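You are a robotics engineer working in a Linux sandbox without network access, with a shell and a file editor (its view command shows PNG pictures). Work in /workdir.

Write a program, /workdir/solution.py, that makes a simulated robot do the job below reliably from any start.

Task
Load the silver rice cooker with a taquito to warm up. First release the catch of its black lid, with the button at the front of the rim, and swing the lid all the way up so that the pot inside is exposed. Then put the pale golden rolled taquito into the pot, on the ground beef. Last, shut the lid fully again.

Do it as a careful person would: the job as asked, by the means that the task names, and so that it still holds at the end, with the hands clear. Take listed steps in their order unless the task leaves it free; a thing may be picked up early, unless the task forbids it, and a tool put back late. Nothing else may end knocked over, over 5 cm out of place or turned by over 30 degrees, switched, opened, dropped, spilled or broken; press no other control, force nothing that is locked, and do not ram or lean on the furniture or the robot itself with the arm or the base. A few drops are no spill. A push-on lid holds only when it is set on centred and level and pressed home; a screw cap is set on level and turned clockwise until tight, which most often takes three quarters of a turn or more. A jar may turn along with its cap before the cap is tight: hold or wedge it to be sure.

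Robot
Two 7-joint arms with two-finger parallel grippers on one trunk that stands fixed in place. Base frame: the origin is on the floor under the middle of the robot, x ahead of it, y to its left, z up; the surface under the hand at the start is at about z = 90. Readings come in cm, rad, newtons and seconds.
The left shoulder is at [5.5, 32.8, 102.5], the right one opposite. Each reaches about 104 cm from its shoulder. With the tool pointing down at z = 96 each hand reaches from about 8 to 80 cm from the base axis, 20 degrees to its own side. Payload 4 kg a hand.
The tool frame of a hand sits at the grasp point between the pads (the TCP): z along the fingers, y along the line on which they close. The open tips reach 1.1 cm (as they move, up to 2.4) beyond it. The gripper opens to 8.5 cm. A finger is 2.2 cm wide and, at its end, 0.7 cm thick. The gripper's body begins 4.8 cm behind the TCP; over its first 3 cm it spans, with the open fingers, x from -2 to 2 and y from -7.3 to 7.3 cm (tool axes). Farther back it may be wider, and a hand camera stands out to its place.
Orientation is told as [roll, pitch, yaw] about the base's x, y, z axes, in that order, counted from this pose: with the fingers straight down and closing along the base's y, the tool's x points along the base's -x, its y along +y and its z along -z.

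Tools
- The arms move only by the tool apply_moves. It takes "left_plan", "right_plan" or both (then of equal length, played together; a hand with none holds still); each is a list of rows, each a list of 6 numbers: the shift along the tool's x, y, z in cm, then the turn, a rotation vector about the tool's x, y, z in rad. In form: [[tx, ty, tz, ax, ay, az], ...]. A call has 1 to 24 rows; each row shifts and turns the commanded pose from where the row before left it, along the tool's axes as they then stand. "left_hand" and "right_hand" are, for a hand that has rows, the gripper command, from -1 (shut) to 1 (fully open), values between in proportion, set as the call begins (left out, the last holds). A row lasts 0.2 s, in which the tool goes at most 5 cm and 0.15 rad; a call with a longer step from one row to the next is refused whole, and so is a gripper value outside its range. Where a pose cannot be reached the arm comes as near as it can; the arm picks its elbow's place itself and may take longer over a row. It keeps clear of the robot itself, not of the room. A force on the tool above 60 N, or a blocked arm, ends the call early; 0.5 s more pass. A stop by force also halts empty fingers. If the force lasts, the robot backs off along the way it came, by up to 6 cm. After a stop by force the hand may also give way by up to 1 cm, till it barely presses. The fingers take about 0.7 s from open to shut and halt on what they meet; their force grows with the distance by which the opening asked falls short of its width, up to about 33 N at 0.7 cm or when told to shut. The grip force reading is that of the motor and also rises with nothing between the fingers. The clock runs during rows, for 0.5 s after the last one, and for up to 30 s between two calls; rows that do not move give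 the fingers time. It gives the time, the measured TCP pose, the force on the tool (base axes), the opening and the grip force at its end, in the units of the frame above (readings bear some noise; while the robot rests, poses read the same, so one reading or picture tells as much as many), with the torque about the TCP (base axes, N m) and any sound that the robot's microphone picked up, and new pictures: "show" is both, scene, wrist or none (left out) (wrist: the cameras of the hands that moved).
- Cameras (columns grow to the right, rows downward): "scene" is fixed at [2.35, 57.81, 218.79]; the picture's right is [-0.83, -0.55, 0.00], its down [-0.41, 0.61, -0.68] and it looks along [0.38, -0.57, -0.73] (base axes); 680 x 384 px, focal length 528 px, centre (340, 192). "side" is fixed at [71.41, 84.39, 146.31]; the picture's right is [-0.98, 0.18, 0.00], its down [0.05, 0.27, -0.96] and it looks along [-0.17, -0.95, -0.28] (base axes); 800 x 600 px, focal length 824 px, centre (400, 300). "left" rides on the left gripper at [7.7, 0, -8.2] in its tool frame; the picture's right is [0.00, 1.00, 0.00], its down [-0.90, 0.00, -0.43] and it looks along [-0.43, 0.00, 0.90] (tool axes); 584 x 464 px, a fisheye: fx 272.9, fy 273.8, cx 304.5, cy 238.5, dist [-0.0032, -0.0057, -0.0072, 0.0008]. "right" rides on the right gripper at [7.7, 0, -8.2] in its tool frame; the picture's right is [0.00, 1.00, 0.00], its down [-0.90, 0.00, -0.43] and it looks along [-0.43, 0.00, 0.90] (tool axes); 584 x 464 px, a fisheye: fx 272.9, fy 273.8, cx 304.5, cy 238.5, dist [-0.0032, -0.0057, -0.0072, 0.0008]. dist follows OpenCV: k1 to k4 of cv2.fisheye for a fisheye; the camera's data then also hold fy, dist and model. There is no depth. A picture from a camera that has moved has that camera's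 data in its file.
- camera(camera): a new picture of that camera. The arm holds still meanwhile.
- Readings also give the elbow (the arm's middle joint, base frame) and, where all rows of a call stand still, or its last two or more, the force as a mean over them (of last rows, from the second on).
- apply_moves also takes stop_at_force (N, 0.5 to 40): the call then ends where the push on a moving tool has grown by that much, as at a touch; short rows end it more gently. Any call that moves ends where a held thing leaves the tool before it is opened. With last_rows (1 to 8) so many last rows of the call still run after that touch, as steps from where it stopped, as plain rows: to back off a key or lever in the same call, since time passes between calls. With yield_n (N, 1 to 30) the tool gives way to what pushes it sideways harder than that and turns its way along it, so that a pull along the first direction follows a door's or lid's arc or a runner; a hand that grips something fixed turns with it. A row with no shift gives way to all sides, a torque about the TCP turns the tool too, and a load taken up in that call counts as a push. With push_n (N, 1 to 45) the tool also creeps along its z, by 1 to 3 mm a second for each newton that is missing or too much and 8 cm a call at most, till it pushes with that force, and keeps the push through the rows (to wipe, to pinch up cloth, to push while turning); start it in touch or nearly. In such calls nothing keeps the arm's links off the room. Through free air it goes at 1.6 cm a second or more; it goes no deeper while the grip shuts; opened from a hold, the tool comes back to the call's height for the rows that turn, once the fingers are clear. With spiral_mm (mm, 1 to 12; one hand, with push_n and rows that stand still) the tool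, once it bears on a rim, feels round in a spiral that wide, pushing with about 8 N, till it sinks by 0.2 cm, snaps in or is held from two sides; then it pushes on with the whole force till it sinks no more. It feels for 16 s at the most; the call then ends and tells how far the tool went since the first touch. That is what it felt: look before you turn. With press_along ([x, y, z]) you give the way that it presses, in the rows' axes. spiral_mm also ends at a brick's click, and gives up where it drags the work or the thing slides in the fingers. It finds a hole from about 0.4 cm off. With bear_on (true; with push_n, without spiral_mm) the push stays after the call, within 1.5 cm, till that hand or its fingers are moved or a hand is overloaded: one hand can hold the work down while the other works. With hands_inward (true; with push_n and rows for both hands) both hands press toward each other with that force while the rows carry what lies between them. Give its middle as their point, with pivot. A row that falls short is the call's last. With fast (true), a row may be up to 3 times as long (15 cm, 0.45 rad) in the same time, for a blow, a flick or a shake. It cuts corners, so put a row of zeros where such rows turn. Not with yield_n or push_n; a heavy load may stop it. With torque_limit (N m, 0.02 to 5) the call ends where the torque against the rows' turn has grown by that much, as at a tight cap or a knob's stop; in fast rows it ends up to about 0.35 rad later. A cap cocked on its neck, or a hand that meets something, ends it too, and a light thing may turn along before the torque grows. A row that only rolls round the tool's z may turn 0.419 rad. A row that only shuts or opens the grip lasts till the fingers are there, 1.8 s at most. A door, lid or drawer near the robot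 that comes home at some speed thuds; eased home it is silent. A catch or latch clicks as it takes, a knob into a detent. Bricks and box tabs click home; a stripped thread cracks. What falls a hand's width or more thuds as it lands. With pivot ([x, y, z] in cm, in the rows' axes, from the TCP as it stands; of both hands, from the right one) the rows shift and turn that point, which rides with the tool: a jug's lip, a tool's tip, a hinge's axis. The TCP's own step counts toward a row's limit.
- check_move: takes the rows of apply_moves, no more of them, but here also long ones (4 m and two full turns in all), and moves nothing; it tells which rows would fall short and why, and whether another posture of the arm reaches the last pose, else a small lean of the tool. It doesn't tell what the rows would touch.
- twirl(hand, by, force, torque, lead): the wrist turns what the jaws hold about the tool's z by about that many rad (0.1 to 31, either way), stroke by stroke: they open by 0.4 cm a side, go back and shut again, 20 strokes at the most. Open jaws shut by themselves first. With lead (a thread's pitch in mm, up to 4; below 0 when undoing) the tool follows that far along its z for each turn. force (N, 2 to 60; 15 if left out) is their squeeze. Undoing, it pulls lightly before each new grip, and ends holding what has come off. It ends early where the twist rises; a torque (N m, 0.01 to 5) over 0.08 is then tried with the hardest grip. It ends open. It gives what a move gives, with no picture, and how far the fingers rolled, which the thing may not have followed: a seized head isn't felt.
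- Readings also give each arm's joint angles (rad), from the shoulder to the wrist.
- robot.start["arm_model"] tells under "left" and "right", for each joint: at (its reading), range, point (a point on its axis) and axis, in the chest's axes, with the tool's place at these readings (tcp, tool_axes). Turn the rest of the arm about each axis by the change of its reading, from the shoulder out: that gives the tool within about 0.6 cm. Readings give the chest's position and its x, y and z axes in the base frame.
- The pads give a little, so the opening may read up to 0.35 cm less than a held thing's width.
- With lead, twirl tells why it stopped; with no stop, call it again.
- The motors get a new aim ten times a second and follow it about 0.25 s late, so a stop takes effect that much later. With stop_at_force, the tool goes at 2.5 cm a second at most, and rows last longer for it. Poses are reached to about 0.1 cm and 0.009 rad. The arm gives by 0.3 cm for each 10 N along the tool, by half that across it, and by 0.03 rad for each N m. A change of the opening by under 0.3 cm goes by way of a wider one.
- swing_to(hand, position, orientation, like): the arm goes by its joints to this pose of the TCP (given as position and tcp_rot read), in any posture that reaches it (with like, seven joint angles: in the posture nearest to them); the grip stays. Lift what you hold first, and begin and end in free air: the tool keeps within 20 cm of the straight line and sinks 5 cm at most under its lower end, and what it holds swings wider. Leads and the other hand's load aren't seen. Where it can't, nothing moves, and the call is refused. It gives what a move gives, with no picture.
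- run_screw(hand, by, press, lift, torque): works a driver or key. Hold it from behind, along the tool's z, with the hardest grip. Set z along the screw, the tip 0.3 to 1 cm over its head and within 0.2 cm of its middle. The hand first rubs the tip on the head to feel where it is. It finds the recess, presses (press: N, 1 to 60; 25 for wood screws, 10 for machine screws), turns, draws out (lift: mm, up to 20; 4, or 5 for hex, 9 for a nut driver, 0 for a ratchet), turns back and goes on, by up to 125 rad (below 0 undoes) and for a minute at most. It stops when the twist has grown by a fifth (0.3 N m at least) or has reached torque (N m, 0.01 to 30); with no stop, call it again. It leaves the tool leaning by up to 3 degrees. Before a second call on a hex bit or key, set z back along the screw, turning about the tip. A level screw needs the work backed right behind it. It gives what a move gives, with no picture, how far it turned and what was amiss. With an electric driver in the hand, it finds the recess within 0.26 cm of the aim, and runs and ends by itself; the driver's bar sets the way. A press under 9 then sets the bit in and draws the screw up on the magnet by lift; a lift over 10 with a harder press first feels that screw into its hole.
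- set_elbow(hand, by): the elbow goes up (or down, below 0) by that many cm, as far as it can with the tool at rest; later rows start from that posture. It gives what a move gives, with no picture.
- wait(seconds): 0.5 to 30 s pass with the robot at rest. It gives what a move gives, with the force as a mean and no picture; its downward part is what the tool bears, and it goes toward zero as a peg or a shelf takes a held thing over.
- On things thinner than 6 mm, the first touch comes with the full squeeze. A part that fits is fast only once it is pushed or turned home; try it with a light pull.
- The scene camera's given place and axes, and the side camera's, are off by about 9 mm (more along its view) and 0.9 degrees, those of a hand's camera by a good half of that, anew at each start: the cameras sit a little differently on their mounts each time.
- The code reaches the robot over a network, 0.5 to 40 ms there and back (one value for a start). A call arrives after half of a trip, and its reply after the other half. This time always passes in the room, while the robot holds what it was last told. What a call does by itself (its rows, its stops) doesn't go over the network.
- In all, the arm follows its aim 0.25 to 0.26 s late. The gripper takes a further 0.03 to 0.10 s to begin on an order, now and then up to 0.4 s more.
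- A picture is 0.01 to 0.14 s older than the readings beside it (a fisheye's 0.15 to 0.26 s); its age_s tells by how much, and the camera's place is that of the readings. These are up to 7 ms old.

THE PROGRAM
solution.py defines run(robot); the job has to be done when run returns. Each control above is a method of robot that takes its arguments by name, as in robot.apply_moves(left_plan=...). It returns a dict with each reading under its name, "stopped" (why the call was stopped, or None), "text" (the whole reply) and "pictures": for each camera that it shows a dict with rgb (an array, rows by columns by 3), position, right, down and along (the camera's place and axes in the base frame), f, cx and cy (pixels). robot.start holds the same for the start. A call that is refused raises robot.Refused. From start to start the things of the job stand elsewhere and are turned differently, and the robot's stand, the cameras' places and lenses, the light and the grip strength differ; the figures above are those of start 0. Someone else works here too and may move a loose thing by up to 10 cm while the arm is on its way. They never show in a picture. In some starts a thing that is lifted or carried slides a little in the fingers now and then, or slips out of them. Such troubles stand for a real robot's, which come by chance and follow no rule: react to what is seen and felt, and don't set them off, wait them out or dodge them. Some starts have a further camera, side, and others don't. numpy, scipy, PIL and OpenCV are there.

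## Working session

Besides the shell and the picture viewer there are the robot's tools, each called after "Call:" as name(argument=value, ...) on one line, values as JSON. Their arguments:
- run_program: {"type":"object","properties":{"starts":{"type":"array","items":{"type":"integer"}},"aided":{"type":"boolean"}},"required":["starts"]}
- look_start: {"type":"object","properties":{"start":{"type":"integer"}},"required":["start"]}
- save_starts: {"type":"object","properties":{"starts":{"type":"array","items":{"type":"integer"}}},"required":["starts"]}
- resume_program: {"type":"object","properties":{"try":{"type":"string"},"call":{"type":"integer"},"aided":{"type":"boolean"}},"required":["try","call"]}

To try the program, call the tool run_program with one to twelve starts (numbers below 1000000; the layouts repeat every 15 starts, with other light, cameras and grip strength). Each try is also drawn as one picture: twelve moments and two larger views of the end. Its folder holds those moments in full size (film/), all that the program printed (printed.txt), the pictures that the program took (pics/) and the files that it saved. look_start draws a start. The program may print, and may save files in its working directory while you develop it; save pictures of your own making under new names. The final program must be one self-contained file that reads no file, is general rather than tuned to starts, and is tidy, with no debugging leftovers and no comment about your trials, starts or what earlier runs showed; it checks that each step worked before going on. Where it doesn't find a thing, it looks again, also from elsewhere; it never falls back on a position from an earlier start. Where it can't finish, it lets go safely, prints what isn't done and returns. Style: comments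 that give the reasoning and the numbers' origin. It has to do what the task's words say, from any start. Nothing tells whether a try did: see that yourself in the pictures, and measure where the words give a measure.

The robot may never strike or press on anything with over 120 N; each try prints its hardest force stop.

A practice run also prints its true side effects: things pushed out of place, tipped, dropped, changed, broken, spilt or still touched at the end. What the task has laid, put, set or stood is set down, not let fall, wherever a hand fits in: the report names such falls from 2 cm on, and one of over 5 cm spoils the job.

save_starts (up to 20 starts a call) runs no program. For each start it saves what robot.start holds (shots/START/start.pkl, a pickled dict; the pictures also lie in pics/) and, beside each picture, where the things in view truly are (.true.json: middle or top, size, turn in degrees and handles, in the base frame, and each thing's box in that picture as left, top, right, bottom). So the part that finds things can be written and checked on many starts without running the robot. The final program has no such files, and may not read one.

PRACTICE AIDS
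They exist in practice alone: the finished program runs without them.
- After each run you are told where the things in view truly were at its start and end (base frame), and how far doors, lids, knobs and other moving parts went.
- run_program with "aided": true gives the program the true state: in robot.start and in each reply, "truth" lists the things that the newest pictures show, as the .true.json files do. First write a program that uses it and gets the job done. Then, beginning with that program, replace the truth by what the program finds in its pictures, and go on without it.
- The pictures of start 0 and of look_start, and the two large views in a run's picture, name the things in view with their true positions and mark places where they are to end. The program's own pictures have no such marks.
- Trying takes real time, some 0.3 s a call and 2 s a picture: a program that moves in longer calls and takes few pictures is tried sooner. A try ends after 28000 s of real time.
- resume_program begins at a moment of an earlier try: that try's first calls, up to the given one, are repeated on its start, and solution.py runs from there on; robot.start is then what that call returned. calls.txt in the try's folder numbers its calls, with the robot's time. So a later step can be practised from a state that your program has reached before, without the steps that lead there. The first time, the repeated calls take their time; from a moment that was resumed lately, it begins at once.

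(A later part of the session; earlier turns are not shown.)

Call:
run_program(starts=[309,310,311,312,313,314,315,316,317,318,319,320], aided=false)

```text
start 309: the program ran to its end; ended at 103 s after 71 calls; force stops 0; side effects: none; picture: runs/027_start309/film.png
truly, at the start (base frame, cm): rice cooker lid middle [72.6, 11.7, 108.1], turned to 1.2 degrees (shut 0.0, open 91.0); taquito middle [27.1, -0.4, 90.9], turned 106.0 degrees; inner pot middle [72.5, 11.8, 99.8], turned -124.0 degrees; black air fryer plug middle [49.0, -48.8, 106.2], turned -180.0 degrees; cooking spoon middle [60.5, -21.5, 91.5], turned 68.0 degrees; lid release button middle [63.5, 18.0, 102.8], slid to -0.0 (shut 0.0, open 0.4); potato wedge bag middle [65.8, 37.1, 92.0]; black air fryer timer dial middle [86.1, -36.8, 114.9], turned to 0.0 degrees (shut 0.0, open 240.0); small bowl middle [52.0, 59.5, 92.0], turned -90.0 degrees; black air fryer heat dial middle [86.1, -26.8, 114.9], turned to 0.0 degrees (shut 0.0, open 240.0); black air fryer cord middle [78.6, -48.2, 91.7]; packet drawer middle [39.6, -28.9, 74.2], slid to 0.0 (shut 0.0, open 34.0); cook button middle [66.0, 2.9, 96.3], slid to -0.0 (shut 0.0, open 0.2); warm button middle [69.3, 1.3, 96.3], slid to -0.0 (shut 0.0, open 0.2); linen drawer middle [39.6, 13.4, 74.2], slid to 0.0 (shut 0.0, open 34.0); rice cooker middle [73.0, 11.4, 98.2], turned -124.0 degrees
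truly, at the end (base frame, cm): rice cooker lid middle [72.6, 11.7, 108.1], turned to 1.2 degrees (shut 0.0, open 91.0); taquito middle [72.4, 11.5, 103.4], turned 145.0 degrees; inner pot middle [72.5, 11.8, 99.8], turned -124.0 degrees; lid release button middle [63.5, 18.0, 102.8], slid to -0.0 (shut 0.0, open 0.4); potato wedge bag middle [65.8, 37.1, 92.0]; rice cooker middle [73.0, 11.4, 98.2], turned -124.0 degrees; orange air fryer heat dial middle [82.4, 35.8, 116.7], turned to 0.0 degrees (shut 0.0, open 240.0); orange air fryer timer dial middle [85.3, 23.4, 116.7], turned to 0.0 degrees (shut 0.0, open 240.0); small bowl middle [52.0, 59.5, 92.0], turned -90.0 degrees; cooking spoon middle [60.5, -21.5, 91.5], turned 68.0 degrees; orange air fryer basket middle [92.5, 31.6, 100.2], turned -77.0 degrees; black air fryer heat dial middle [86.1, -26.8, 114.9], turned to 0.0 degrees (shut 0.0, open 240.0); linen drawer middle [39.6, 13.4, 74.2], slid to 0.0 (shut 0.0, open 34.0)
truly, parts that move: rice cooker lid turns from 0 (shut) to 91 (open) degrees: 1.2 at the start, -0 to 91 on the way, 1.2 at the end; lid release button slides from 0 (shut) to 4 (open) mm: -0 at the start, -0 to 3.1 on the way, -0 at the end; black air fryer timer dial turns from 0 (shut) to 240 (open) degrees: 0 at the start, 0 to 0 on the way, 0 at the end; black air fryer heat dial turns from 0 (shut) to 240 (open) degrees: 0 at the start, 0 to 0 on the way, 0 at the end; packet drawer slides from 0 (shut) to 340 (open) mm: 0 at the start, 0 to 0 on the way, 0 at the end; cook button slides from 0 (shut) to 2 (open) mm: -0 at the start, -0 to -0 on the way, -0 at the end; warm button slides from 0 (shut) to 2 (open) mm: -0 at the start, -0 to -0 on the way, -0 at the end; linen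 drawer slides from 0 (shut) to 340 (open) mm: 0 at the start, 0 to 0 on the way, 0 at the end
Done: the taquito was laid on the beef and the lid is shut.

start 310: the program ran to its end; ended at 103 s after 69 calls; force stops 0; side effects: none; picture: runs/027_start310/film.png
truly, at the start (base frame, cm): rice cooker lid middle [82.6, 1.7, 108.1], turned to 1.2 degrees (shut 0.0, open 91.0); taquito middle [54.8, 5.7, 90.9], turned -161.0 degrees; inner pot middle [82.5, 1.8, 99.8], turned -124.0 degrees; black air fryer plug middle [59.0, -58.8, 106.2], turned -180.0 degrees; small bowl middle [62.0, 49.5, 92.0], turned -90.0 degrees; cooking spoon middle [70.5, -31.5, 91.5], turned 68.0 degrees; packet drawer middle [49.6, -38.9, 74.2], slid to 0.0 (shut 0.0, open 34.0); utensil drawer middle [49.6, 45.6, 74.2], slid to 0.0 (shut 0.0, open 34.0); potato wedge bag middle [75.8, 27.1, 92.0]; taco shell middle [65.2, 62.3, 93.2], turned 4.0 degrees
truly, at the end (base frame, cm): rice cooker lid middle [82.6, 1.7, 108.1], turned to 1.2 degrees (shut 0.0, open 91.0); taquito middle [82.4, 2.1, 103.5], turned 147.0 degrees; inner pot middle [82.5, 1.8, 99.8], turned -124.0 degrees; lid release button middle [73.5, 8.0, 102.8], slid to -0.0 (shut 0.0, open 0.4); potato wedge bag middle [75.8, 27.1, 92.0]; cook button middle [76.0, -7.1, 96.3], slid to -0.0 (shut 0.0, open 0.2); rice cooker middle [83.0, 1.4, 98.2], turned -124.0 degrees; orange air fryer heat dial middle [92.4, 25.8, 116.7], turned to 0.0 degrees (shut 0.0, open 240.0); orange air fryer timer dial middle [95.3, 13.4, 116.7], turned to 0.0 degrees (shut 0.0, open 240.0); small bowl middle [62.0, 49.5, 92.0], turned -90.0 degrees; cooking spoon middle [70.5, -31.5, 91.5], turned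 68.0 degrees; orange air fryer basket middle [102.5, 21.6, 100.2], turned -77.0 degrees; black air fryer heat dial middle [96.1, -36.8, 114.9], turned to 0.0 degrees (shut 0.0, open 240.0); linen drawer middle [49.6, 3.4, 74.2], slid to 0.0 (shut 0.0, open 34.0)
truly, parts that move: rice cooker lid turns from 0 (shut) to 91 (open) degrees: 1.2 at the start, -0 to 91 on the way, 1.2 at the end; packet drawer slides from 0 (shut) to 340 (open) mm: 0 at the start, 0 to 0 on the way, 0 at the end; utensil drawer slides from 0 (shut) to 340 (open) mm: 0 at the start, 0 to 0 on the way, 0 at the end; lid release button slides from 0 (shut) to 4 (open) mm: -0 at the start, -0 to 3.1 on the way, -0 at the end; linen drawer slides from 0 (shut) to 340 (open) mm: 0 at the start, 0 to 0 on the way, 0 at the end; cook button slides from 0 (shut) to 2 (open) mm: -0 at the start, -0 to -0 on the way, -0 at the end; orange air fryer heat dial turns from 0 (shut) to 240 (open) degrees: 0 at the start, 0 to 0 on the way, 0 at the end; orange air fryer timer dial turns from 0 (shut) to 240 (open) degrees: 0 at the start, 0 to 0 on the way, 0 at the end
Done: the taquito was laid on the beef and the lid is shut.

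start 311: the program ran to its end; ended at 109 s after 69 calls; force stops 0; side effects: none; picture: runs/027_start311/film.png
truly, at the start (base frame, cm): rice cooker lid middle [82.6, 6.7, 108.1], turned to 1.2 degrees (shut 0.0, open 91.0); taquito middle [51.7, 3.3, 90.9], turned -10.0 degrees; black air fryer plug middle [59.0, -53.8, 106.2], turned -180.0 degrees; cooking spoon middle [70.5, -26.5, 91.5], turned 68.0 degrees; small bowl middle [62.0, 54.5, 92.0], turned -90.0 degrees; lid release button middle [73.5, 13.0, 102.8], slid to -0.0 (shut 0.0, open 0.4); potato wedge bag middle [75.8, 32.1, 92.0]
truly, at the end (base frame, cm): rice cooker lid middle [82.6, 6.7, 108.1], turned to 1.2 degrees (shut 0.0, open 91.0); taquito middle [82.2, 6.6, 103.5], turned -35.0 degrees; lid release button middle [73.5, 13.0, 102.8], slid to -0.0 (shut 0.0, open 0.4); potato wedge bag middle [75.8, 32.1, 92.0]; rice cooker middle [83.0, 6.4, 98.2], turned -124.0 degrees; orange air fryer heat dial middle [92.4, 30.8, 116.7], turned to 0.0 degrees (shut 0.0, open 240.0); orange air fryer timer dial middle [95.3, 18.4, 116.7], turned to 0.0 degrees (shut 0.0, open 240.0); cooking spoon middle [70.5, -26.5, 91.5], turned 68.0 degrees; orange air fryer basket middle [102.5, 26.6, 100.2], turned -77.0 degrees; small bowl middle [62.0, 54.5, 92.0], turned -90.0 degrees; black air fryer heat dial middle [96.1, -31.8, 114.9], turned to 0.0 degrees (shut 0.0, open 240.0)
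truly, parts that move: rice cooker lid turns from 0 (shut) to 91 (open) degrees: 1.2 at the start, -0 to 91 on the way, 1.2 at the end; lid release button slides from 0 (shut) to 4 (open) mm: -0 at the start, -0 to 3.1 on the way, -0 at the end; cook button slides from 0 (shut) to 2 (open) mm: -0 at the start, -0 to -0 on the way, -0 at the end; warm button slides from 0 (shut) to 2 (open) mm: -0 at the start, -0 to -0 on the way, -0 at the end; orange air fryer heat dial turns from 0 (shut) to 240 (open) degrees: 0 at the start, 0 to 0 on the way, 0 at the end; orange air fryer timer dial turns from 0 (shut) to 240 (open) degrees: 0 at the start, 0 to 0 on the way, 0 at the end; black air fryer heat dial turns from 0 (shut) to 240 (open) degrees: 0 at the start, 0 to 0 on the way, 0 at the end; black air fryer timer dial turns from 0 (shut) to 240 (open) degrees: 0 at the start, 0 to 0 on the way, 0 at the end
Done: the taquito was laid on the beef and the lid is shut.

start 312: the program ran to its end; ended at 112 s after 80 calls; force stops 0; side effects: none; picture: runs/027_start312/film.png
truly, at the start (base frame, cm): rice cooker lid middle [72.6, 11.7, 108.1], turned to 1.2 degrees (shut 0.0, open 91.0); taquito middle [37.1, 11.7, 90.9], turned -82.0 degrees; black air fryer plug middle [49.0, -48.8, 106.2], turned -180.0 degrees; cooking spoon middle [60.5, -21.5, 91.5], turned 68.0 degrees; lid release button middle [63.5, 18.0, 102.8], slid to -0.0 (shut 0.0, open 0.4); potato wedge bag middle [65.8, 37.1, 92.0]; small bowl middle [52.0, 59.5, 92.0], turned -90.0 degrees; rice cooker middle [73.0, 11.4, 98.2], turned -124.0 degrees
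truly, at the end (base frame, cm): rice cooker lid middle [72.6, 11.7, 108.1], turned to 1.2 degrees (shut 0.0, open 91.0); taquito middle [72.6, 12.2, 103.5], turned -33.0 degrees; lid release button middle [63.5, 18.0, 102.8], slid to -0.0 (shut 0.0, open 0.4); potato wedge bag middle [65.8, 37.1, 92.0]; rice cooker middle [73.0, 11.4, 98.2], turned -124.0 degrees; orange air fryer heat dial middle [82.4, 35.8, 116.7], turned to 0.0 degrees (shut 0.0, open 240.0); orange air fryer timer dial middle [85.3, 23.4, 116.7], turned to 0.0 degrees (shut 0.0, open 240.0); orange air fryer basket middle [92.5, 31.6, 100.2], turned -77.0 degrees; small bowl middle [52.0, 59.5, 92.0], turned -90.0 degrees; cooking spoon middle [60.5, -21.5, 91.5], turned 68.0 degrees; black air fryer heat dial middle [86.1, -26.8, 114.9], turned to 0.0 degrees (shut 0.0, open 240.0)
truly, parts that move: rice cooker lid turns from 0 (shut) to 91 (open) degrees: 1.2 at the start, -0 to 91 on the way, 1.2 at the end; lid release button slides from 0 (shut) to 4 (open) mm: -0 at the start, -0 to 3 on the way, -0 at the end; orange air fryer timer dial turns from 0 (shut) to 240 (open) degrees: 0 at the start, 0 to 0 on the way, 0 at the end; orange air fryer heat dial turns from 0 (shut) to 240 (open) degrees: 0 at the start, 0 to 0 on the way, 0 at the end; cook button slides from 0 (shut) to 2 (open) mm: -0 at the start, -0 to -0 on the way, -0 at the end; warm button slides from 0 (shut) to 2 (open) mm: -0 at the start, -0 to -0 on the way, -0 at the end; black air fryer heat dial turns from 0 (shut) to 240 (open) degrees: 0 at the start, 0 to 0 on the way, 0 at the end; black air fryer timer dial turns from 0 (shut) to 240 (open) degrees: 0 at the start, 0 to 0 on the way, 0 at the end
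Done: the taquito was laid on the beef and the lid is shut.

start 313: the program ran to its end; ended at 114 s after 69 calls; force stops 0; side effects: none; picture: runs/027_start313/film.png
truly, at the start (base frame, cm): rice cooker lid middle [82.6, 6.7, 108.1], turned to 1.2 degrees (shut 0.0, open 91.0); taquito middle [39.5, -12.6, 90.9], turned -168.0 degrees; inner pot middle [82.5, 6.8, 99.8], turned -124.0 degrees; black air fryer plug middle [59.0, -53.8, 106.2], turned -180.0 degrees; cooking spoon middle [70.5, -26.5, 91.5], turned 68.0 degrees; small bowl middle [62.0, 54.5, 92.0], turned -90.0 degrees; packet drawer middle [49.6, -33.9, 74.2], slid to 0.0 (shut 0.0, open 34.0); lid release button middle [73.5, 13.0, 102.8], slid to -0.0 (shut 0.0, open 0.4); potato wedge bag middle [75.8, 32.1, 92.0]
truly, at the end (base frame, cm): rice cooker lid middle [82.6, 6.7, 108.1], turned to 1.2 degrees (shut 0.0, open 91.0); taquito middle [82.5, 7.1, 103.5], turned 147.0 degrees; inner pot middle [82.5, 6.8, 99.8], turned -124.0 degrees; lid release button middle [73.5, 13.0, 102.8], slid to -0.0 (shut 0.0, open 0.4); potato wedge bag middle [75.8, 32.1, 92.0]; cook button middle [76.0, -2.1, 96.3], slid to -0.0 (shut 0.0, open 0.2); rice cooker middle [83.0, 6.4, 98.2], turned -124.0 degrees; orange air fryer heat dial middle [92.4, 30.8, 116.7], turned to 0.0 degrees (shut 0.0, open 240.0); orange air fryer timer dial middle [95.3, 18.4, 116.7], turned to 0.0 degrees (shut 0.0, open 240.0); orange air fryer basket middle [102.5, 26.6, 100.2], turned -77.0 degrees; small bowl middle [62.0, 54.5, 92.0], turned -90.0 degrees; cooking spoon middle [70.5, -26.5, 91.5], turned 68.0 degrees; black air fryer heat dial middle [96.1, -31.8, 114.9],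 turned to 0.0 degrees (shut 0.0, open 240.0); linen drawer middle [49.6, 8.4, 74.2], slid to 0.0 (shut 0.0, open 34.0)
truly, parts that move: rice cooker lid turns from 0 (shut) to 91 (open) degrees: 1.2 at the start, -0 to 91 on the way, 1.2 at the end; packet drawer slides from 0 (shut) to 340 (open) mm: 0 at the start, 0 to 0 on the way, 0 at the end; lid release button slides from 0 (shut) to 4 (open) mm: -0 at the start, -0 to 3.1 on the way, -0 at the end; linen drawer slides from 0 (shut) to 340 (open) mm: 0 at the start, 0 to 0 on the way, 0 at the end; cook button slides from 0 (shut) to 2 (open) mm: -0 at the start, -0 to -0 on the way, -0 at the end; warm button slides from 0 (shut) to 2 (open) mm: -0 at the start, -0 to -0 on the way, -0 at the end; orange air fryer heat dial turns from 0 (shut) to 240 (open) degrees: 0 at the start, 0 to 0 on the way, 0 at the end; orange air fryer timer dial turns from 0 (shut) to 240 (open) degrees: 0 at the start, 0 to 0 on the way, 0 at the end
Done: the taquito was laid on the beef and the lid is shut.

start 314: the program ran to its end; ended at 105 s after 69 calls; force stops 0; side effects: none; picture: runs/027_start314/film.png
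truly, at the start (base frame, cm): rice cooker lid middle [77.6, 1.7, 108.1], turned to 1.2 degrees (shut 0.0, open 91.0); taquito middle [42.6, -11.7, 90.9], turned 44.0 degrees; black air fryer plug middle [54.0, -58.8, 106.2], turned -180.0 degrees; small bowl middle [57.0, 49.5, 92.0], turned -90.0 degrees; cooking spoon middle [65.5, -31.5, 91.5], turned 68.0 degrees; packet drawer middle [44.6, -38.9, 74.2], slid to 0.0 (shut 0.0, open 34.0); potato wedge bag middle [70.8, 27.1, 92.0]; lid release button middle [68.5, 8.0, 102.8], slid to -0.0 (shut 0.0, open 0.4); taco shell middle [60.2, 62.3, 93.2], turned 4.0 degrees
truly, at the end (base frame, cm): rice cooker lid middle [77.6, 1.7, 108.1], turned to 1.2 degrees (shut 0.0, open 91.0); taquito middle [77.4, 1.8, 103.3], turned 146.0 degrees; lid release button middle [68.5, 8.0, 102.8], slid to -0.0 (shut 0.0, open 0.4); potato wedge bag middle [70.8, 27.1, 92.0]; rice cooker middle [78.0, 1.4, 98.2], turned -124.0 degrees; orange air fryer heat dial middle [87.4, 25.8, 116.7], turned to 0.0 degrees (shut 0.0, open 240.0); orange air fryer timer dial middle [90.3, 13.4, 116.7], turned to 0.0 degrees (shut 0.0, open 240.0); orange air fryer basket middle [97.5, 21.6, 100.2], turned -77.0 degrees; small bowl middle [57.0, 49.5, 92.0], turned -90.0 degrees; cooking spoon middle [65.5, -31.5, 91.5], turned 68.0 degrees; black air fryer heat dial middle [91.1, -36.8, 114.9], turned to 0.0 degrees (shut 0.0, open 240.0)
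truly, parts that move: rice cooker lid turns from 0 (shut) to 91 (open) degrees: 1.2 at the start, -0 to 91 on the way, 1.2 at the end; packet drawer slides from 0 (shut) to 340 (open) mm: 0 at the start, 0 to 0 on the way, 0 at the end; lid release button slides from 0 (shut) to 4 (open) mm: -0 at the start, -0 to 3.2 on the way, -0 at the end; cook button slides from 0 (shut) to 2 (open) mm: -0 at the start, -0 to -0 on the way, -0 at the end; orange air fryer heat dial turns from 0 (shut) to 240 (open) degrees: 0 at the start, 0 to 0 on the way, 0 at the end; orange air fryer timer dial turns from 0 (shut) to 240 (open) degrees: 0 at the start, 0 to 0 on the way, 0 at the end; black air fryer heat dial turns from 0 (shut) to 240 (open) degrees: 0 at the start, 0 to 0 on the way, 0 at the end; black air fryer timer dial turns from 0 (shut) to 240 (open) degrees: 0 at the start, 0 to 0 on the way, 0 at the end
Done: the taquito was laid on the beef and the lid is shut.

start 315: the program ran to its end; ended at 106 s after 72 calls; force stops 0; side effects: none; picture: runs/027_start315/film.png
truly, at the start (base frame, cm): rice cooker lid middle [77.6, 1.7, 108.1], turned to 1.2 degrees (shut 0.0, open 91.0); taquito middle [37.0, -26.6, 90.9], turned -80.0 degrees; black air fryer plug middle [54.0, -58.8, 106.2], turned -180.0 degrees; small bowl middle [57.0, 49.5, 92.0], turned -90.0 degrees; cooking spoon middle [65.5, -31.5, 91.5], turned 68.0 degrees; potato wedge bag middle [70.8, 27.1, 92.0]; lid release button middle [68.5, 8.0, 102.8], slid to -0.0 (shut 0.0, open 0.4); taco shell middle [60.2, 62.3, 93.2], turned 4.0 degrees
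truly, at the end (base frame, cm): rice cooker lid middle [77.6, 1.7, 108.1], turned to 1.2 degrees (shut 0.0, open 91.0); taquito middle [77.5, 2.0, 103.5], turned -34.0 degrees; lid release button middle [68.5, 8.0, 102.8], slid to -0.0 (shut 0.0, open 0.4); potato wedge bag middle [70.8, 27.1, 92.0]; rice cooker middle [78.0, 1.4, 98.2], turned -124.0 degrees; orange air fryer heat dial middle [87.4, 25.8, 116.7], turned to 0.0 degrees (shut 0.0, open 240.0); orange air fryer timer dial middle [90.3, 13.4, 116.7], turned to 0.0 degrees (shut 0.0, open 240.0); cooking spoon middle [65.5, -31.5, 91.5], turned 68.0 degrees; orange air fryer basket middle [97.5, 21.6, 100.2], turned -77.0 degrees; small bowl middle [57.0, 49.5, 92.0], turned -90.0 degrees; black air fryer heat dial middle [91.1, -36.8, 114.9], turned to 0.0 degrees (shut 0.0, open 240.0)
truly, parts that move: rice cooker lid turns from 0 (shut) to 91 (open) degrees: 1.2 at the start, -0 to 91 on the way, 1.2 at the end; lid release button slides from 0 (shut) to 4 (open) mm: -0 at the start, -0 to 3.2 on the way, -0 at the end; cook button slides from 0 (shut) to 2 (open) mm: -0 at the start, -0 to -0 on the way, -0 at the end; orange air fryer heat dial turns from 0 (shut) to 240 (open) degrees: 0 at the start, 0 to 0 on the way, 0 at the end; orange air fryer timer dial turns from 0 (shut) to 240 (open) degrees: 0 at the start, 0 to 0 on the way, 0 at the end; black air fryer heat dial turns from 0 (shut) to 240 (open) degrees: 0 at the start, 0 to 0 on the way, 0 at the end; black air fryer timer dial turns from 0 (shut) to 240 (open) degrees: 0 at the start, 0 to 0 on the way, 0 at the end
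Done: the taquito was laid on the beef and the lid is shut.

start 316: the program ran to its end; ended at 105 s after 69 calls; force stops 0; side effects: none; picture: runs/027_start316/film.png
truly, at the start (base frame, cm): rice cooker lid middle [72.6, 6.7, 108.1], turned to 1.2 degrees (shut 0.0, open 91.0); taquito middle [30.9, -1.4, 90.9], turned -47.0 degrees; black air fryer plug middle [49.0, -53.8, 106.2], turned -180.0 degrees; cooking spoon middle [60.5, -26.5, 91.5], turned 68.0 degrees; small bowl middle [52.0, 54.5, 92.0], turned -90.0 degrees; lid release button middle [63.5, 13.0, 102.8], slid to -0.0 (shut 0.0, open 0.4); potato wedge bag middle [65.8, 32.1, 92.0]; packet drawer middle [39.6, -33.9, 74.2], slid to 0.0 (shut 0.0, open 34.0); taco shell middle [55.2, 67.3, 93.2], turned 4.0 degrees
truly, at the end (base frame, cm): rice cooker lid middle [72.6, 6.7, 108.1], turned to 1.2 degrees (shut 0.0, open 91.0); taquito middle [72.5, 7.0, 103.6], turned -34.0 degrees; lid release button middle [63.5, 13.0, 102.8], slid to -0.0 (shut 0.0, open 0.4); potato wedge bag middle [65.8, 32.1, 92.0]; rice cooker middle [73.0, 6.4, 98.2], turned -124.0 degrees; orange air fryer heat dial middle [82.4, 30.8, 116.7], turned to 0.0 degrees (shut 0.0, open 240.0); orange air fryer timer dial middle [85.3, 18.4, 116.7], turned to 0.0 degrees (shut 0.0, open 240.0); orange air fryer basket middle [92.5, 26.6, 100.2], turned -77.0 degrees; small bowl middle [52.0, 54.5, 92.0], turned -90.0 degrees; cooking spoon middle [60.5, -26.5, 91.5], turned 68.0 degrees; black air fryer heat dial middle [86.1, -31.8, 114.9], turned to 0.0 degrees (shut 0.0, open 240.0); linen drawer middle [39.6, 8.4, 74.2], slid to 0.0 (shut 0.0, open 34.0)
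truly, parts that move: rice cooker lid turns from 0 (shut) to 91 (open) degrees: 1.2 at the start, -0 to 91 on the way, 1.2 at the end; lid release button slides from 0 (shut) to 4 (open) mm: -0 at the start, -0 to 3.1 on the way, -0 at the end; packet drawer slides from 0 (shut) to 340 (open) mm: 0 at the start, 0 to 0 on the way, 0 at the end; linen drawer slides from 0 (shut) to 340 (open) mm: 0 at the start, 0 to 0 on the way, 0 at the end; orange air fryer heat dial turns from 0 (shut) to 240 (open) degrees: 0 at the start, 0 to 0 on the way, 0 at the end; orange air fryer timer dial turns from 0 (shut) to 240 (open) degrees: 0 at the start, 0 to 0 on the way, 0 at the end; cook button slides from 0 (shut) to 2 (open) mm: -0 at the start, -0 to -0 on the way, -0 at the end; warm button slides from 0 (shut) to 2 (open) mm: -0 at the start, -0 to -0 on the way, -0 at the end
Done: the taquito was laid on the beef and the lid is shut.

start 317: the program ran to its end; ended at 102 s after 69 calls; force stops 0; side effects: none; picture: runs/027_start317/film.png
truly, at the start (base frame, cm): rice cooker lid middle [77.6, 6.7, 108.1], turned to 1.2 degrees (shut 0.0, open 91.0); taquito middle [42.1, 10.3, 90.9], turned 13.0 degrees; black air fryer plug middle [54.0, -53.8, 106.2], turned -180.0 degrees; cooking spoon middle [65.5, -26.5, 91.5], turned 68.0 degrees; small bowl middle [57.0, 54.5, 92.0], turned -90.0 degrees; lid release button middle [68.5, 13.0, 102.8], slid to -0.0 (shut 0.0, open 0.4); potato wedge bag middle [70.8, 32.1, 92.0]
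truly, at the end (base frame, cm): rice cooker lid middle [77.6, 6.7, 108.1], turned to 1.2 degrees (shut 0.0, open 91.0); taquito middle [77.2, 7.0, 103.5], turned -34.0 degrees; lid release button middle [68.5, 13.0, 102.8], slid to -0.0 (shut 0.0, open 0.4); potato wedge bag middle [70.8, 32.1, 92.0]; rice cooker middle [78.0, 6.4, 98.2], turned -124.0 degrees; orange air fryer heat dial middle [87.4, 30.8, 116.7], turned to 0.0 degrees (shut 0.0, open 240.0); orange air fryer timer dial middle [90.3, 18.4, 116.7], turned to 0.0 degrees (shut 0.0, open 240.0); orange air fryer basket middle [97.5, 26.6, 100.2], turned -77.0 degrees; small bowl middle [57.0, 54.5, 92.0], turned -90.0 degrees; cooking spoon middle [65.5, -26.5, 91.5], turned 68.0 degrees; black air fryer heat dial middle [91.1, -31.8, 114.9], turned to 0.0 degrees (shut 0.0, open 240.0)
truly, parts that move: rice cooker lid turns from 0 (shut) to 91 (open) degrees: 1.2 at the start, -0 to 91 on the way, 1.2 at the end; lid release button slides from 0 (shut) to 4 (open) mm: -0 at the start, -0 to 3.1 on the way, -0 at the end; cook button slides from 0 (shut) to 2 (open) mm: -0 at the start, -0 to -0 on the way, -0 at the end; warm button slides from 0 (shut) to 2 (open) mm: -0 at the start, -0 to -0 on the way, -0 at the end; orange air fryer heat dial turns from 0 (shut) to 240 (open) degrees: 0 at the start, 0 to 0 on the way, 0 at the end; orange air fryer timer dial turns from 0 (shut) to 240 (open) degrees: 0 at the start, 0 to 0 on the way, 0 at the end; black air fryer heat dial turns from 0 (shut) to 240 (open) degrees: 0 at the start, 0 to 0 on the way, 0 at the end; black air fryer timer dial turns from 0 (shut) to 240 (open) degrees: 0 at the start, 0 to 0 on the way, 0 at the end
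Done: the taquito was laid on the beef and the lid is shut.

start 318: the program ran to its end; ended at 101 s after 69 calls; force stops 0; side effects: none; picture: runs/027_start318/film.png
truly, at the start (base frame, cm): rice cooker lid middle [72.6, 6.7, 108.1], turned to 1.2 degrees (shut 0.0, open 91.0); taquito middle [43.0, 17.0, 90.9], turned 68.0 degrees; black air fryer plug middle [49.0, -53.8, 106.2], turned -180.0 degrees; cooking spoon middle [60.5, -26.5, 91.5], turned 68.0 degrees; small bowl middle [52.0, 54.5, 92.0], turned -90.0 degrees; lid release button middle [63.5, 13.0, 102.8], slid to -0.0 (shut 0.0, open 0.4); potato wedge bag middle [65.8, 32.1, 92.0]; taco shell middle [55.2, 67.3, 93.2], turned 4.0 degrees
truly, at the end (base frame, cm): rice cooker lid middle [72.6, 6.7, 108.1], turned to 1.2 degrees (shut 0.0, open 91.0); taquito middle [72.0, 6.8, 103.5], turned 146.0 degrees; lid release button middle [63.5, 13.0, 102.8], slid to -0.0 (shut 0.0, open 0.4); potato wedge bag middle [65.8, 32.1, 92.0]; rice cooker middle [73.0, 6.4, 98.2], turned -124.0 degrees; orange air fryer heat dial middle [82.4, 30.8, 116.7], turned to 0.0 degrees (shut 0.0, open 240.0); orange air fryer timer dial middle [85.3, 18.4, 116.7], turned to 0.0 degrees (shut 0.0, open 240.0); orange air fryer basket middle [92.5, 26.6, 100.2], turned -77.0 degrees; cooking spoon middle [60.5, -26.5, 91.5], turned 68.0 degrees; small bowl middle [52.0, 54.5, 92.0], turned -90.0 degrees; black air fryer heat dial middle [86.1, -31.8, 114.9], turned to 0.0 degrees (shut 0.0, open 240.0)
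truly, parts that move: rice cooker lid turns from 0 (shut) to 91 (open) degrees: 1.2 at the start, -0 to 91 on the way, 1.2 at the end; lid release button slides from 0 (shut) to 4 (open) mm: -0 at the start, -0 to 3 on the way, -0 at the end; cook button slides from 0 (shut) to 2 (open) mm: -0 at the start, -0 to -0 on the way, -0 at the end; orange air fryer heat dial turns from 0 (shut) to 240 (open) degrees: 0 at the start, 0 to 0 on the way, 0 at the end; orange air fryer timer dial turns from 0 (shut) to 240 (open) degrees: 0 at the start, 0 to 0 on the way, 0 at the end; black air fryer heat dial turns from 0 (shut) to 240 (open) degrees: 0 at the start, 0 to 0 on the way, 0 at the end; black air fryer timer dial turns from 0 (shut) to 240 (open) degrees: 0 at the start, 0 to 0 on the way, 0 at the end
Done: the taquito was laid on the beef and the lid is shut.

start 319: the program ran to its end; ended at 107 s after 69 calls; force stops 0; side effects: none; picture: runs/027_start319/film.png
truly, at the start (base frame, cm): rice cooker lid middle [77.6, 1.7, 108.1], turned to 1.2 degrees (shut 0.0, open 91.0); taquito middle [35.5, 2.9, 90.9], turned 152.0 degrees; black air fryer plug middle [54.0, -58.8, 106.2], turned -180.0 degrees; small bowl middle [57.0, 49.5, 92.0], turned -90.0 degrees; cooking spoon middle [65.5, -31.5, 91.5], turned 68.0 degrees; potato wedge bag middle [70.8, 27.1, 92.0]; lid release button middle [68.5, 8.0, 102.8], slid to -0.0 (shut 0.0, open 0.4); taco shell middle [60.2, 62.3, 93.2], turned 4.0 degrees
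truly, at the end (base frame, cm): rice cooker lid middle [77.6, 1.7, 108.1], turned to 1.2 degrees (shut 0.0, open 91.0); taquito middle [77.2, 2.1, 103.5], turned 146.0 degrees; lid release button middle [68.5, 8.0, 102.8], slid to -0.0 (shut 0.0, open 0.4); potato wedge bag middle [70.8, 27.1, 92.0]; cook button middle [71.0, -7.1, 96.3], slid to -0.0 (shut 0.0, open 0.2); rice cooker middle [78.0, 1.4, 98.2], turned -124.0 degrees; orange air fryer heat dial middle [87.4, 25.8, 116.7], turned to 0.0 degrees (shut 0.0, open 240.0); orange air fryer timer dial middle [90.3, 13.4, 116.7], turned to 0.0 degrees (shut 0.0, open 240.0); orange air fryer basket middle [97.5, 21.6, 100.2], turned -77.0 degrees; small bowl middle [57.0, 49.5, 92.0], turned -90.0 degrees; cooking spoon middle [65.5, -31.5, 91.5], turned 68.0 degrees; black air fryer heat dial middle [91.1, -36.8, 114.9], turned to 0.0 degrees (shut 0.0, open 240.0)
truly, parts that move: rice cooker lid turns from 0 (shut) to 91 (open) degrees: 1.2 at the start, -0 to 91 on the way, 1.2 at the end; lid release button slides from 0 (shut) to 4 (open) mm: -0 at the start, -0 to 3 on the way, -0 at the end; cook button slides from 0 (shut) to 2 (open) mm: -0 at the start, -0 to -0 on the way, -0 at the end; orange air fryer heat dial turns from 0 (shut) to 240 (open) degrees: 0 at the start, 0 to 0 on the way, 0 at the end; orange air fryer timer dial turns from 0 (shut) to 240 (open) degrees: 0 at the start, 0 to 0 on the way, 0 at the end; warm button slides from 0 (shut) to 2 (open) mm: -0 at the start, -0 to -0 on the way, -0 at the end; black air fryer heat dial turns from 0 (shut) to 240 (open) degrees: 0 at the start, 0 to 0 on the way, 0 at the end; black air fryer timer dial turns from 0 (shut) to 240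 (open) degrees: 0 at the start, 0 to 0 on the way, 0 at the end
Done: the taquito was laid on the beef and the lid is shut.

start 320: the program ran to its end; ended at 113 s after 80 calls; force stops 0; side effects: none; picture: runs/027_start320/film.png
truly, at the start (base frame, cm): rice cooker lid middle [77.6, 6.7, 108.1], turned to 1.2 degrees (shut 0.0, open 91.0); taquito middle [39.7, 5.4, 90.9], turned 17.0 degrees; black air fryer plug middle [54.0, -53.8, 106.2], turned -180.0 degrees; cooking spoon middle [65.5, -26.5, 91.5], turned 68.0 degrees; small bowl middle [57.0, 54.5, 92.0], turned -90.0 degrees; lid release button middle [68.5, 13.0, 102.8], slid to -0.0 (shut 0.0, open 0.4); potato wedge bag middle [70.8, 32.1, 92.0]; black air fryer heat dial middle [91.1, -31.8, 114.9], turned to 0.0 degrees (shut 0.0, open 240.0); cook button middle [71.0, -2.1, 96.3], slid to -0.0 (shut 0.0, open 0.2); warm button middle [74.3, -3.7, 96.3], slid to -0.0 (shut 0.0, open 0.2); black air fryer timer dial middle [91.1, -41.8, 114.9], turned to 0.0 degrees (shut 0.0, open 240.0); black air fryer cord middle [83.6, -53.2, 91.7]
truly, at the end (base frame, cm): rice cooker lid middle [77.6, 6.7, 108.1], turned to 1.2 degrees (shut 0.0, open 91.0); taquito middle [77.0, 6.8, 103.5], turned -34.0 degrees; lid release button middle [68.5, 13.0, 102.8], slid to -0.0 (shut 0.0, open 0.4); potato wedge bag middle [70.8, 32.1, 92.0]; rice cooker middle [78.0, 6.4, 98.2], turned -124.0 degrees; orange air fryer heat dial middle [87.4, 30.8, 116.7], turned to 0.0 degrees (shut 0.0, open 240.0); orange air fryer timer dial middle [90.3, 18.4, 116.7], turned to 0.0 degrees (shut 0.0, open 240.0); small bowl middle [57.0, 54.5, 92.0], turned -90.0 degrees; cooking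 spoon middle [65.5, -26.5, 91.5], turned 68.0 degrees; orange air fryer basket middle [97.5, 26.6, 100.2], turned -77.0 degrees; black air fryer heat dial middle [91.1, -31.8, 114.9], turned to 0.0 degrees (shut 0.0, open 240.0)
truly, parts that move: rice cooker lid turns from 0 (shut) to 91 (open) degrees: 1.2 at the start, -0 to 91 on the way, 1.2 at the end; lid release button slides from 0 (shut) to 4 (open) mm: -0 at the start, -0 to 2.9 on the way, -0 at the end; black air fryer heat dial turns from 0 (shut) to 240 (open) degrees: 0 at the start, 0 to 0 on the way, 0 at the end; cook button slides from 0 (shut) to 2 (open) mm: -0 at the start, -0 to -0 on the way, -0 at the end; warm button slides from 0 (shut) to 2 (open) mm: -0 at the start, -0 to -0 on the way, -0 at the end; black air fryer timer dial turns from 0 (shut) to 240 (open) degrees: 0 at the start, 0 to 0 on the way, 0 at the end; orange air fryer heat dial turns from 0 (shut) to 240 (open) degrees: 0 at the start, 0 to 0 on the way, 0 at the end; orange air fryer timer dial turns from 0 (shut) to 240 (open) degrees: 0 at the start, 0 to 0 on the way, 0 at the end
Done: the taquito was laid on the beef and the lid is shut.
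```

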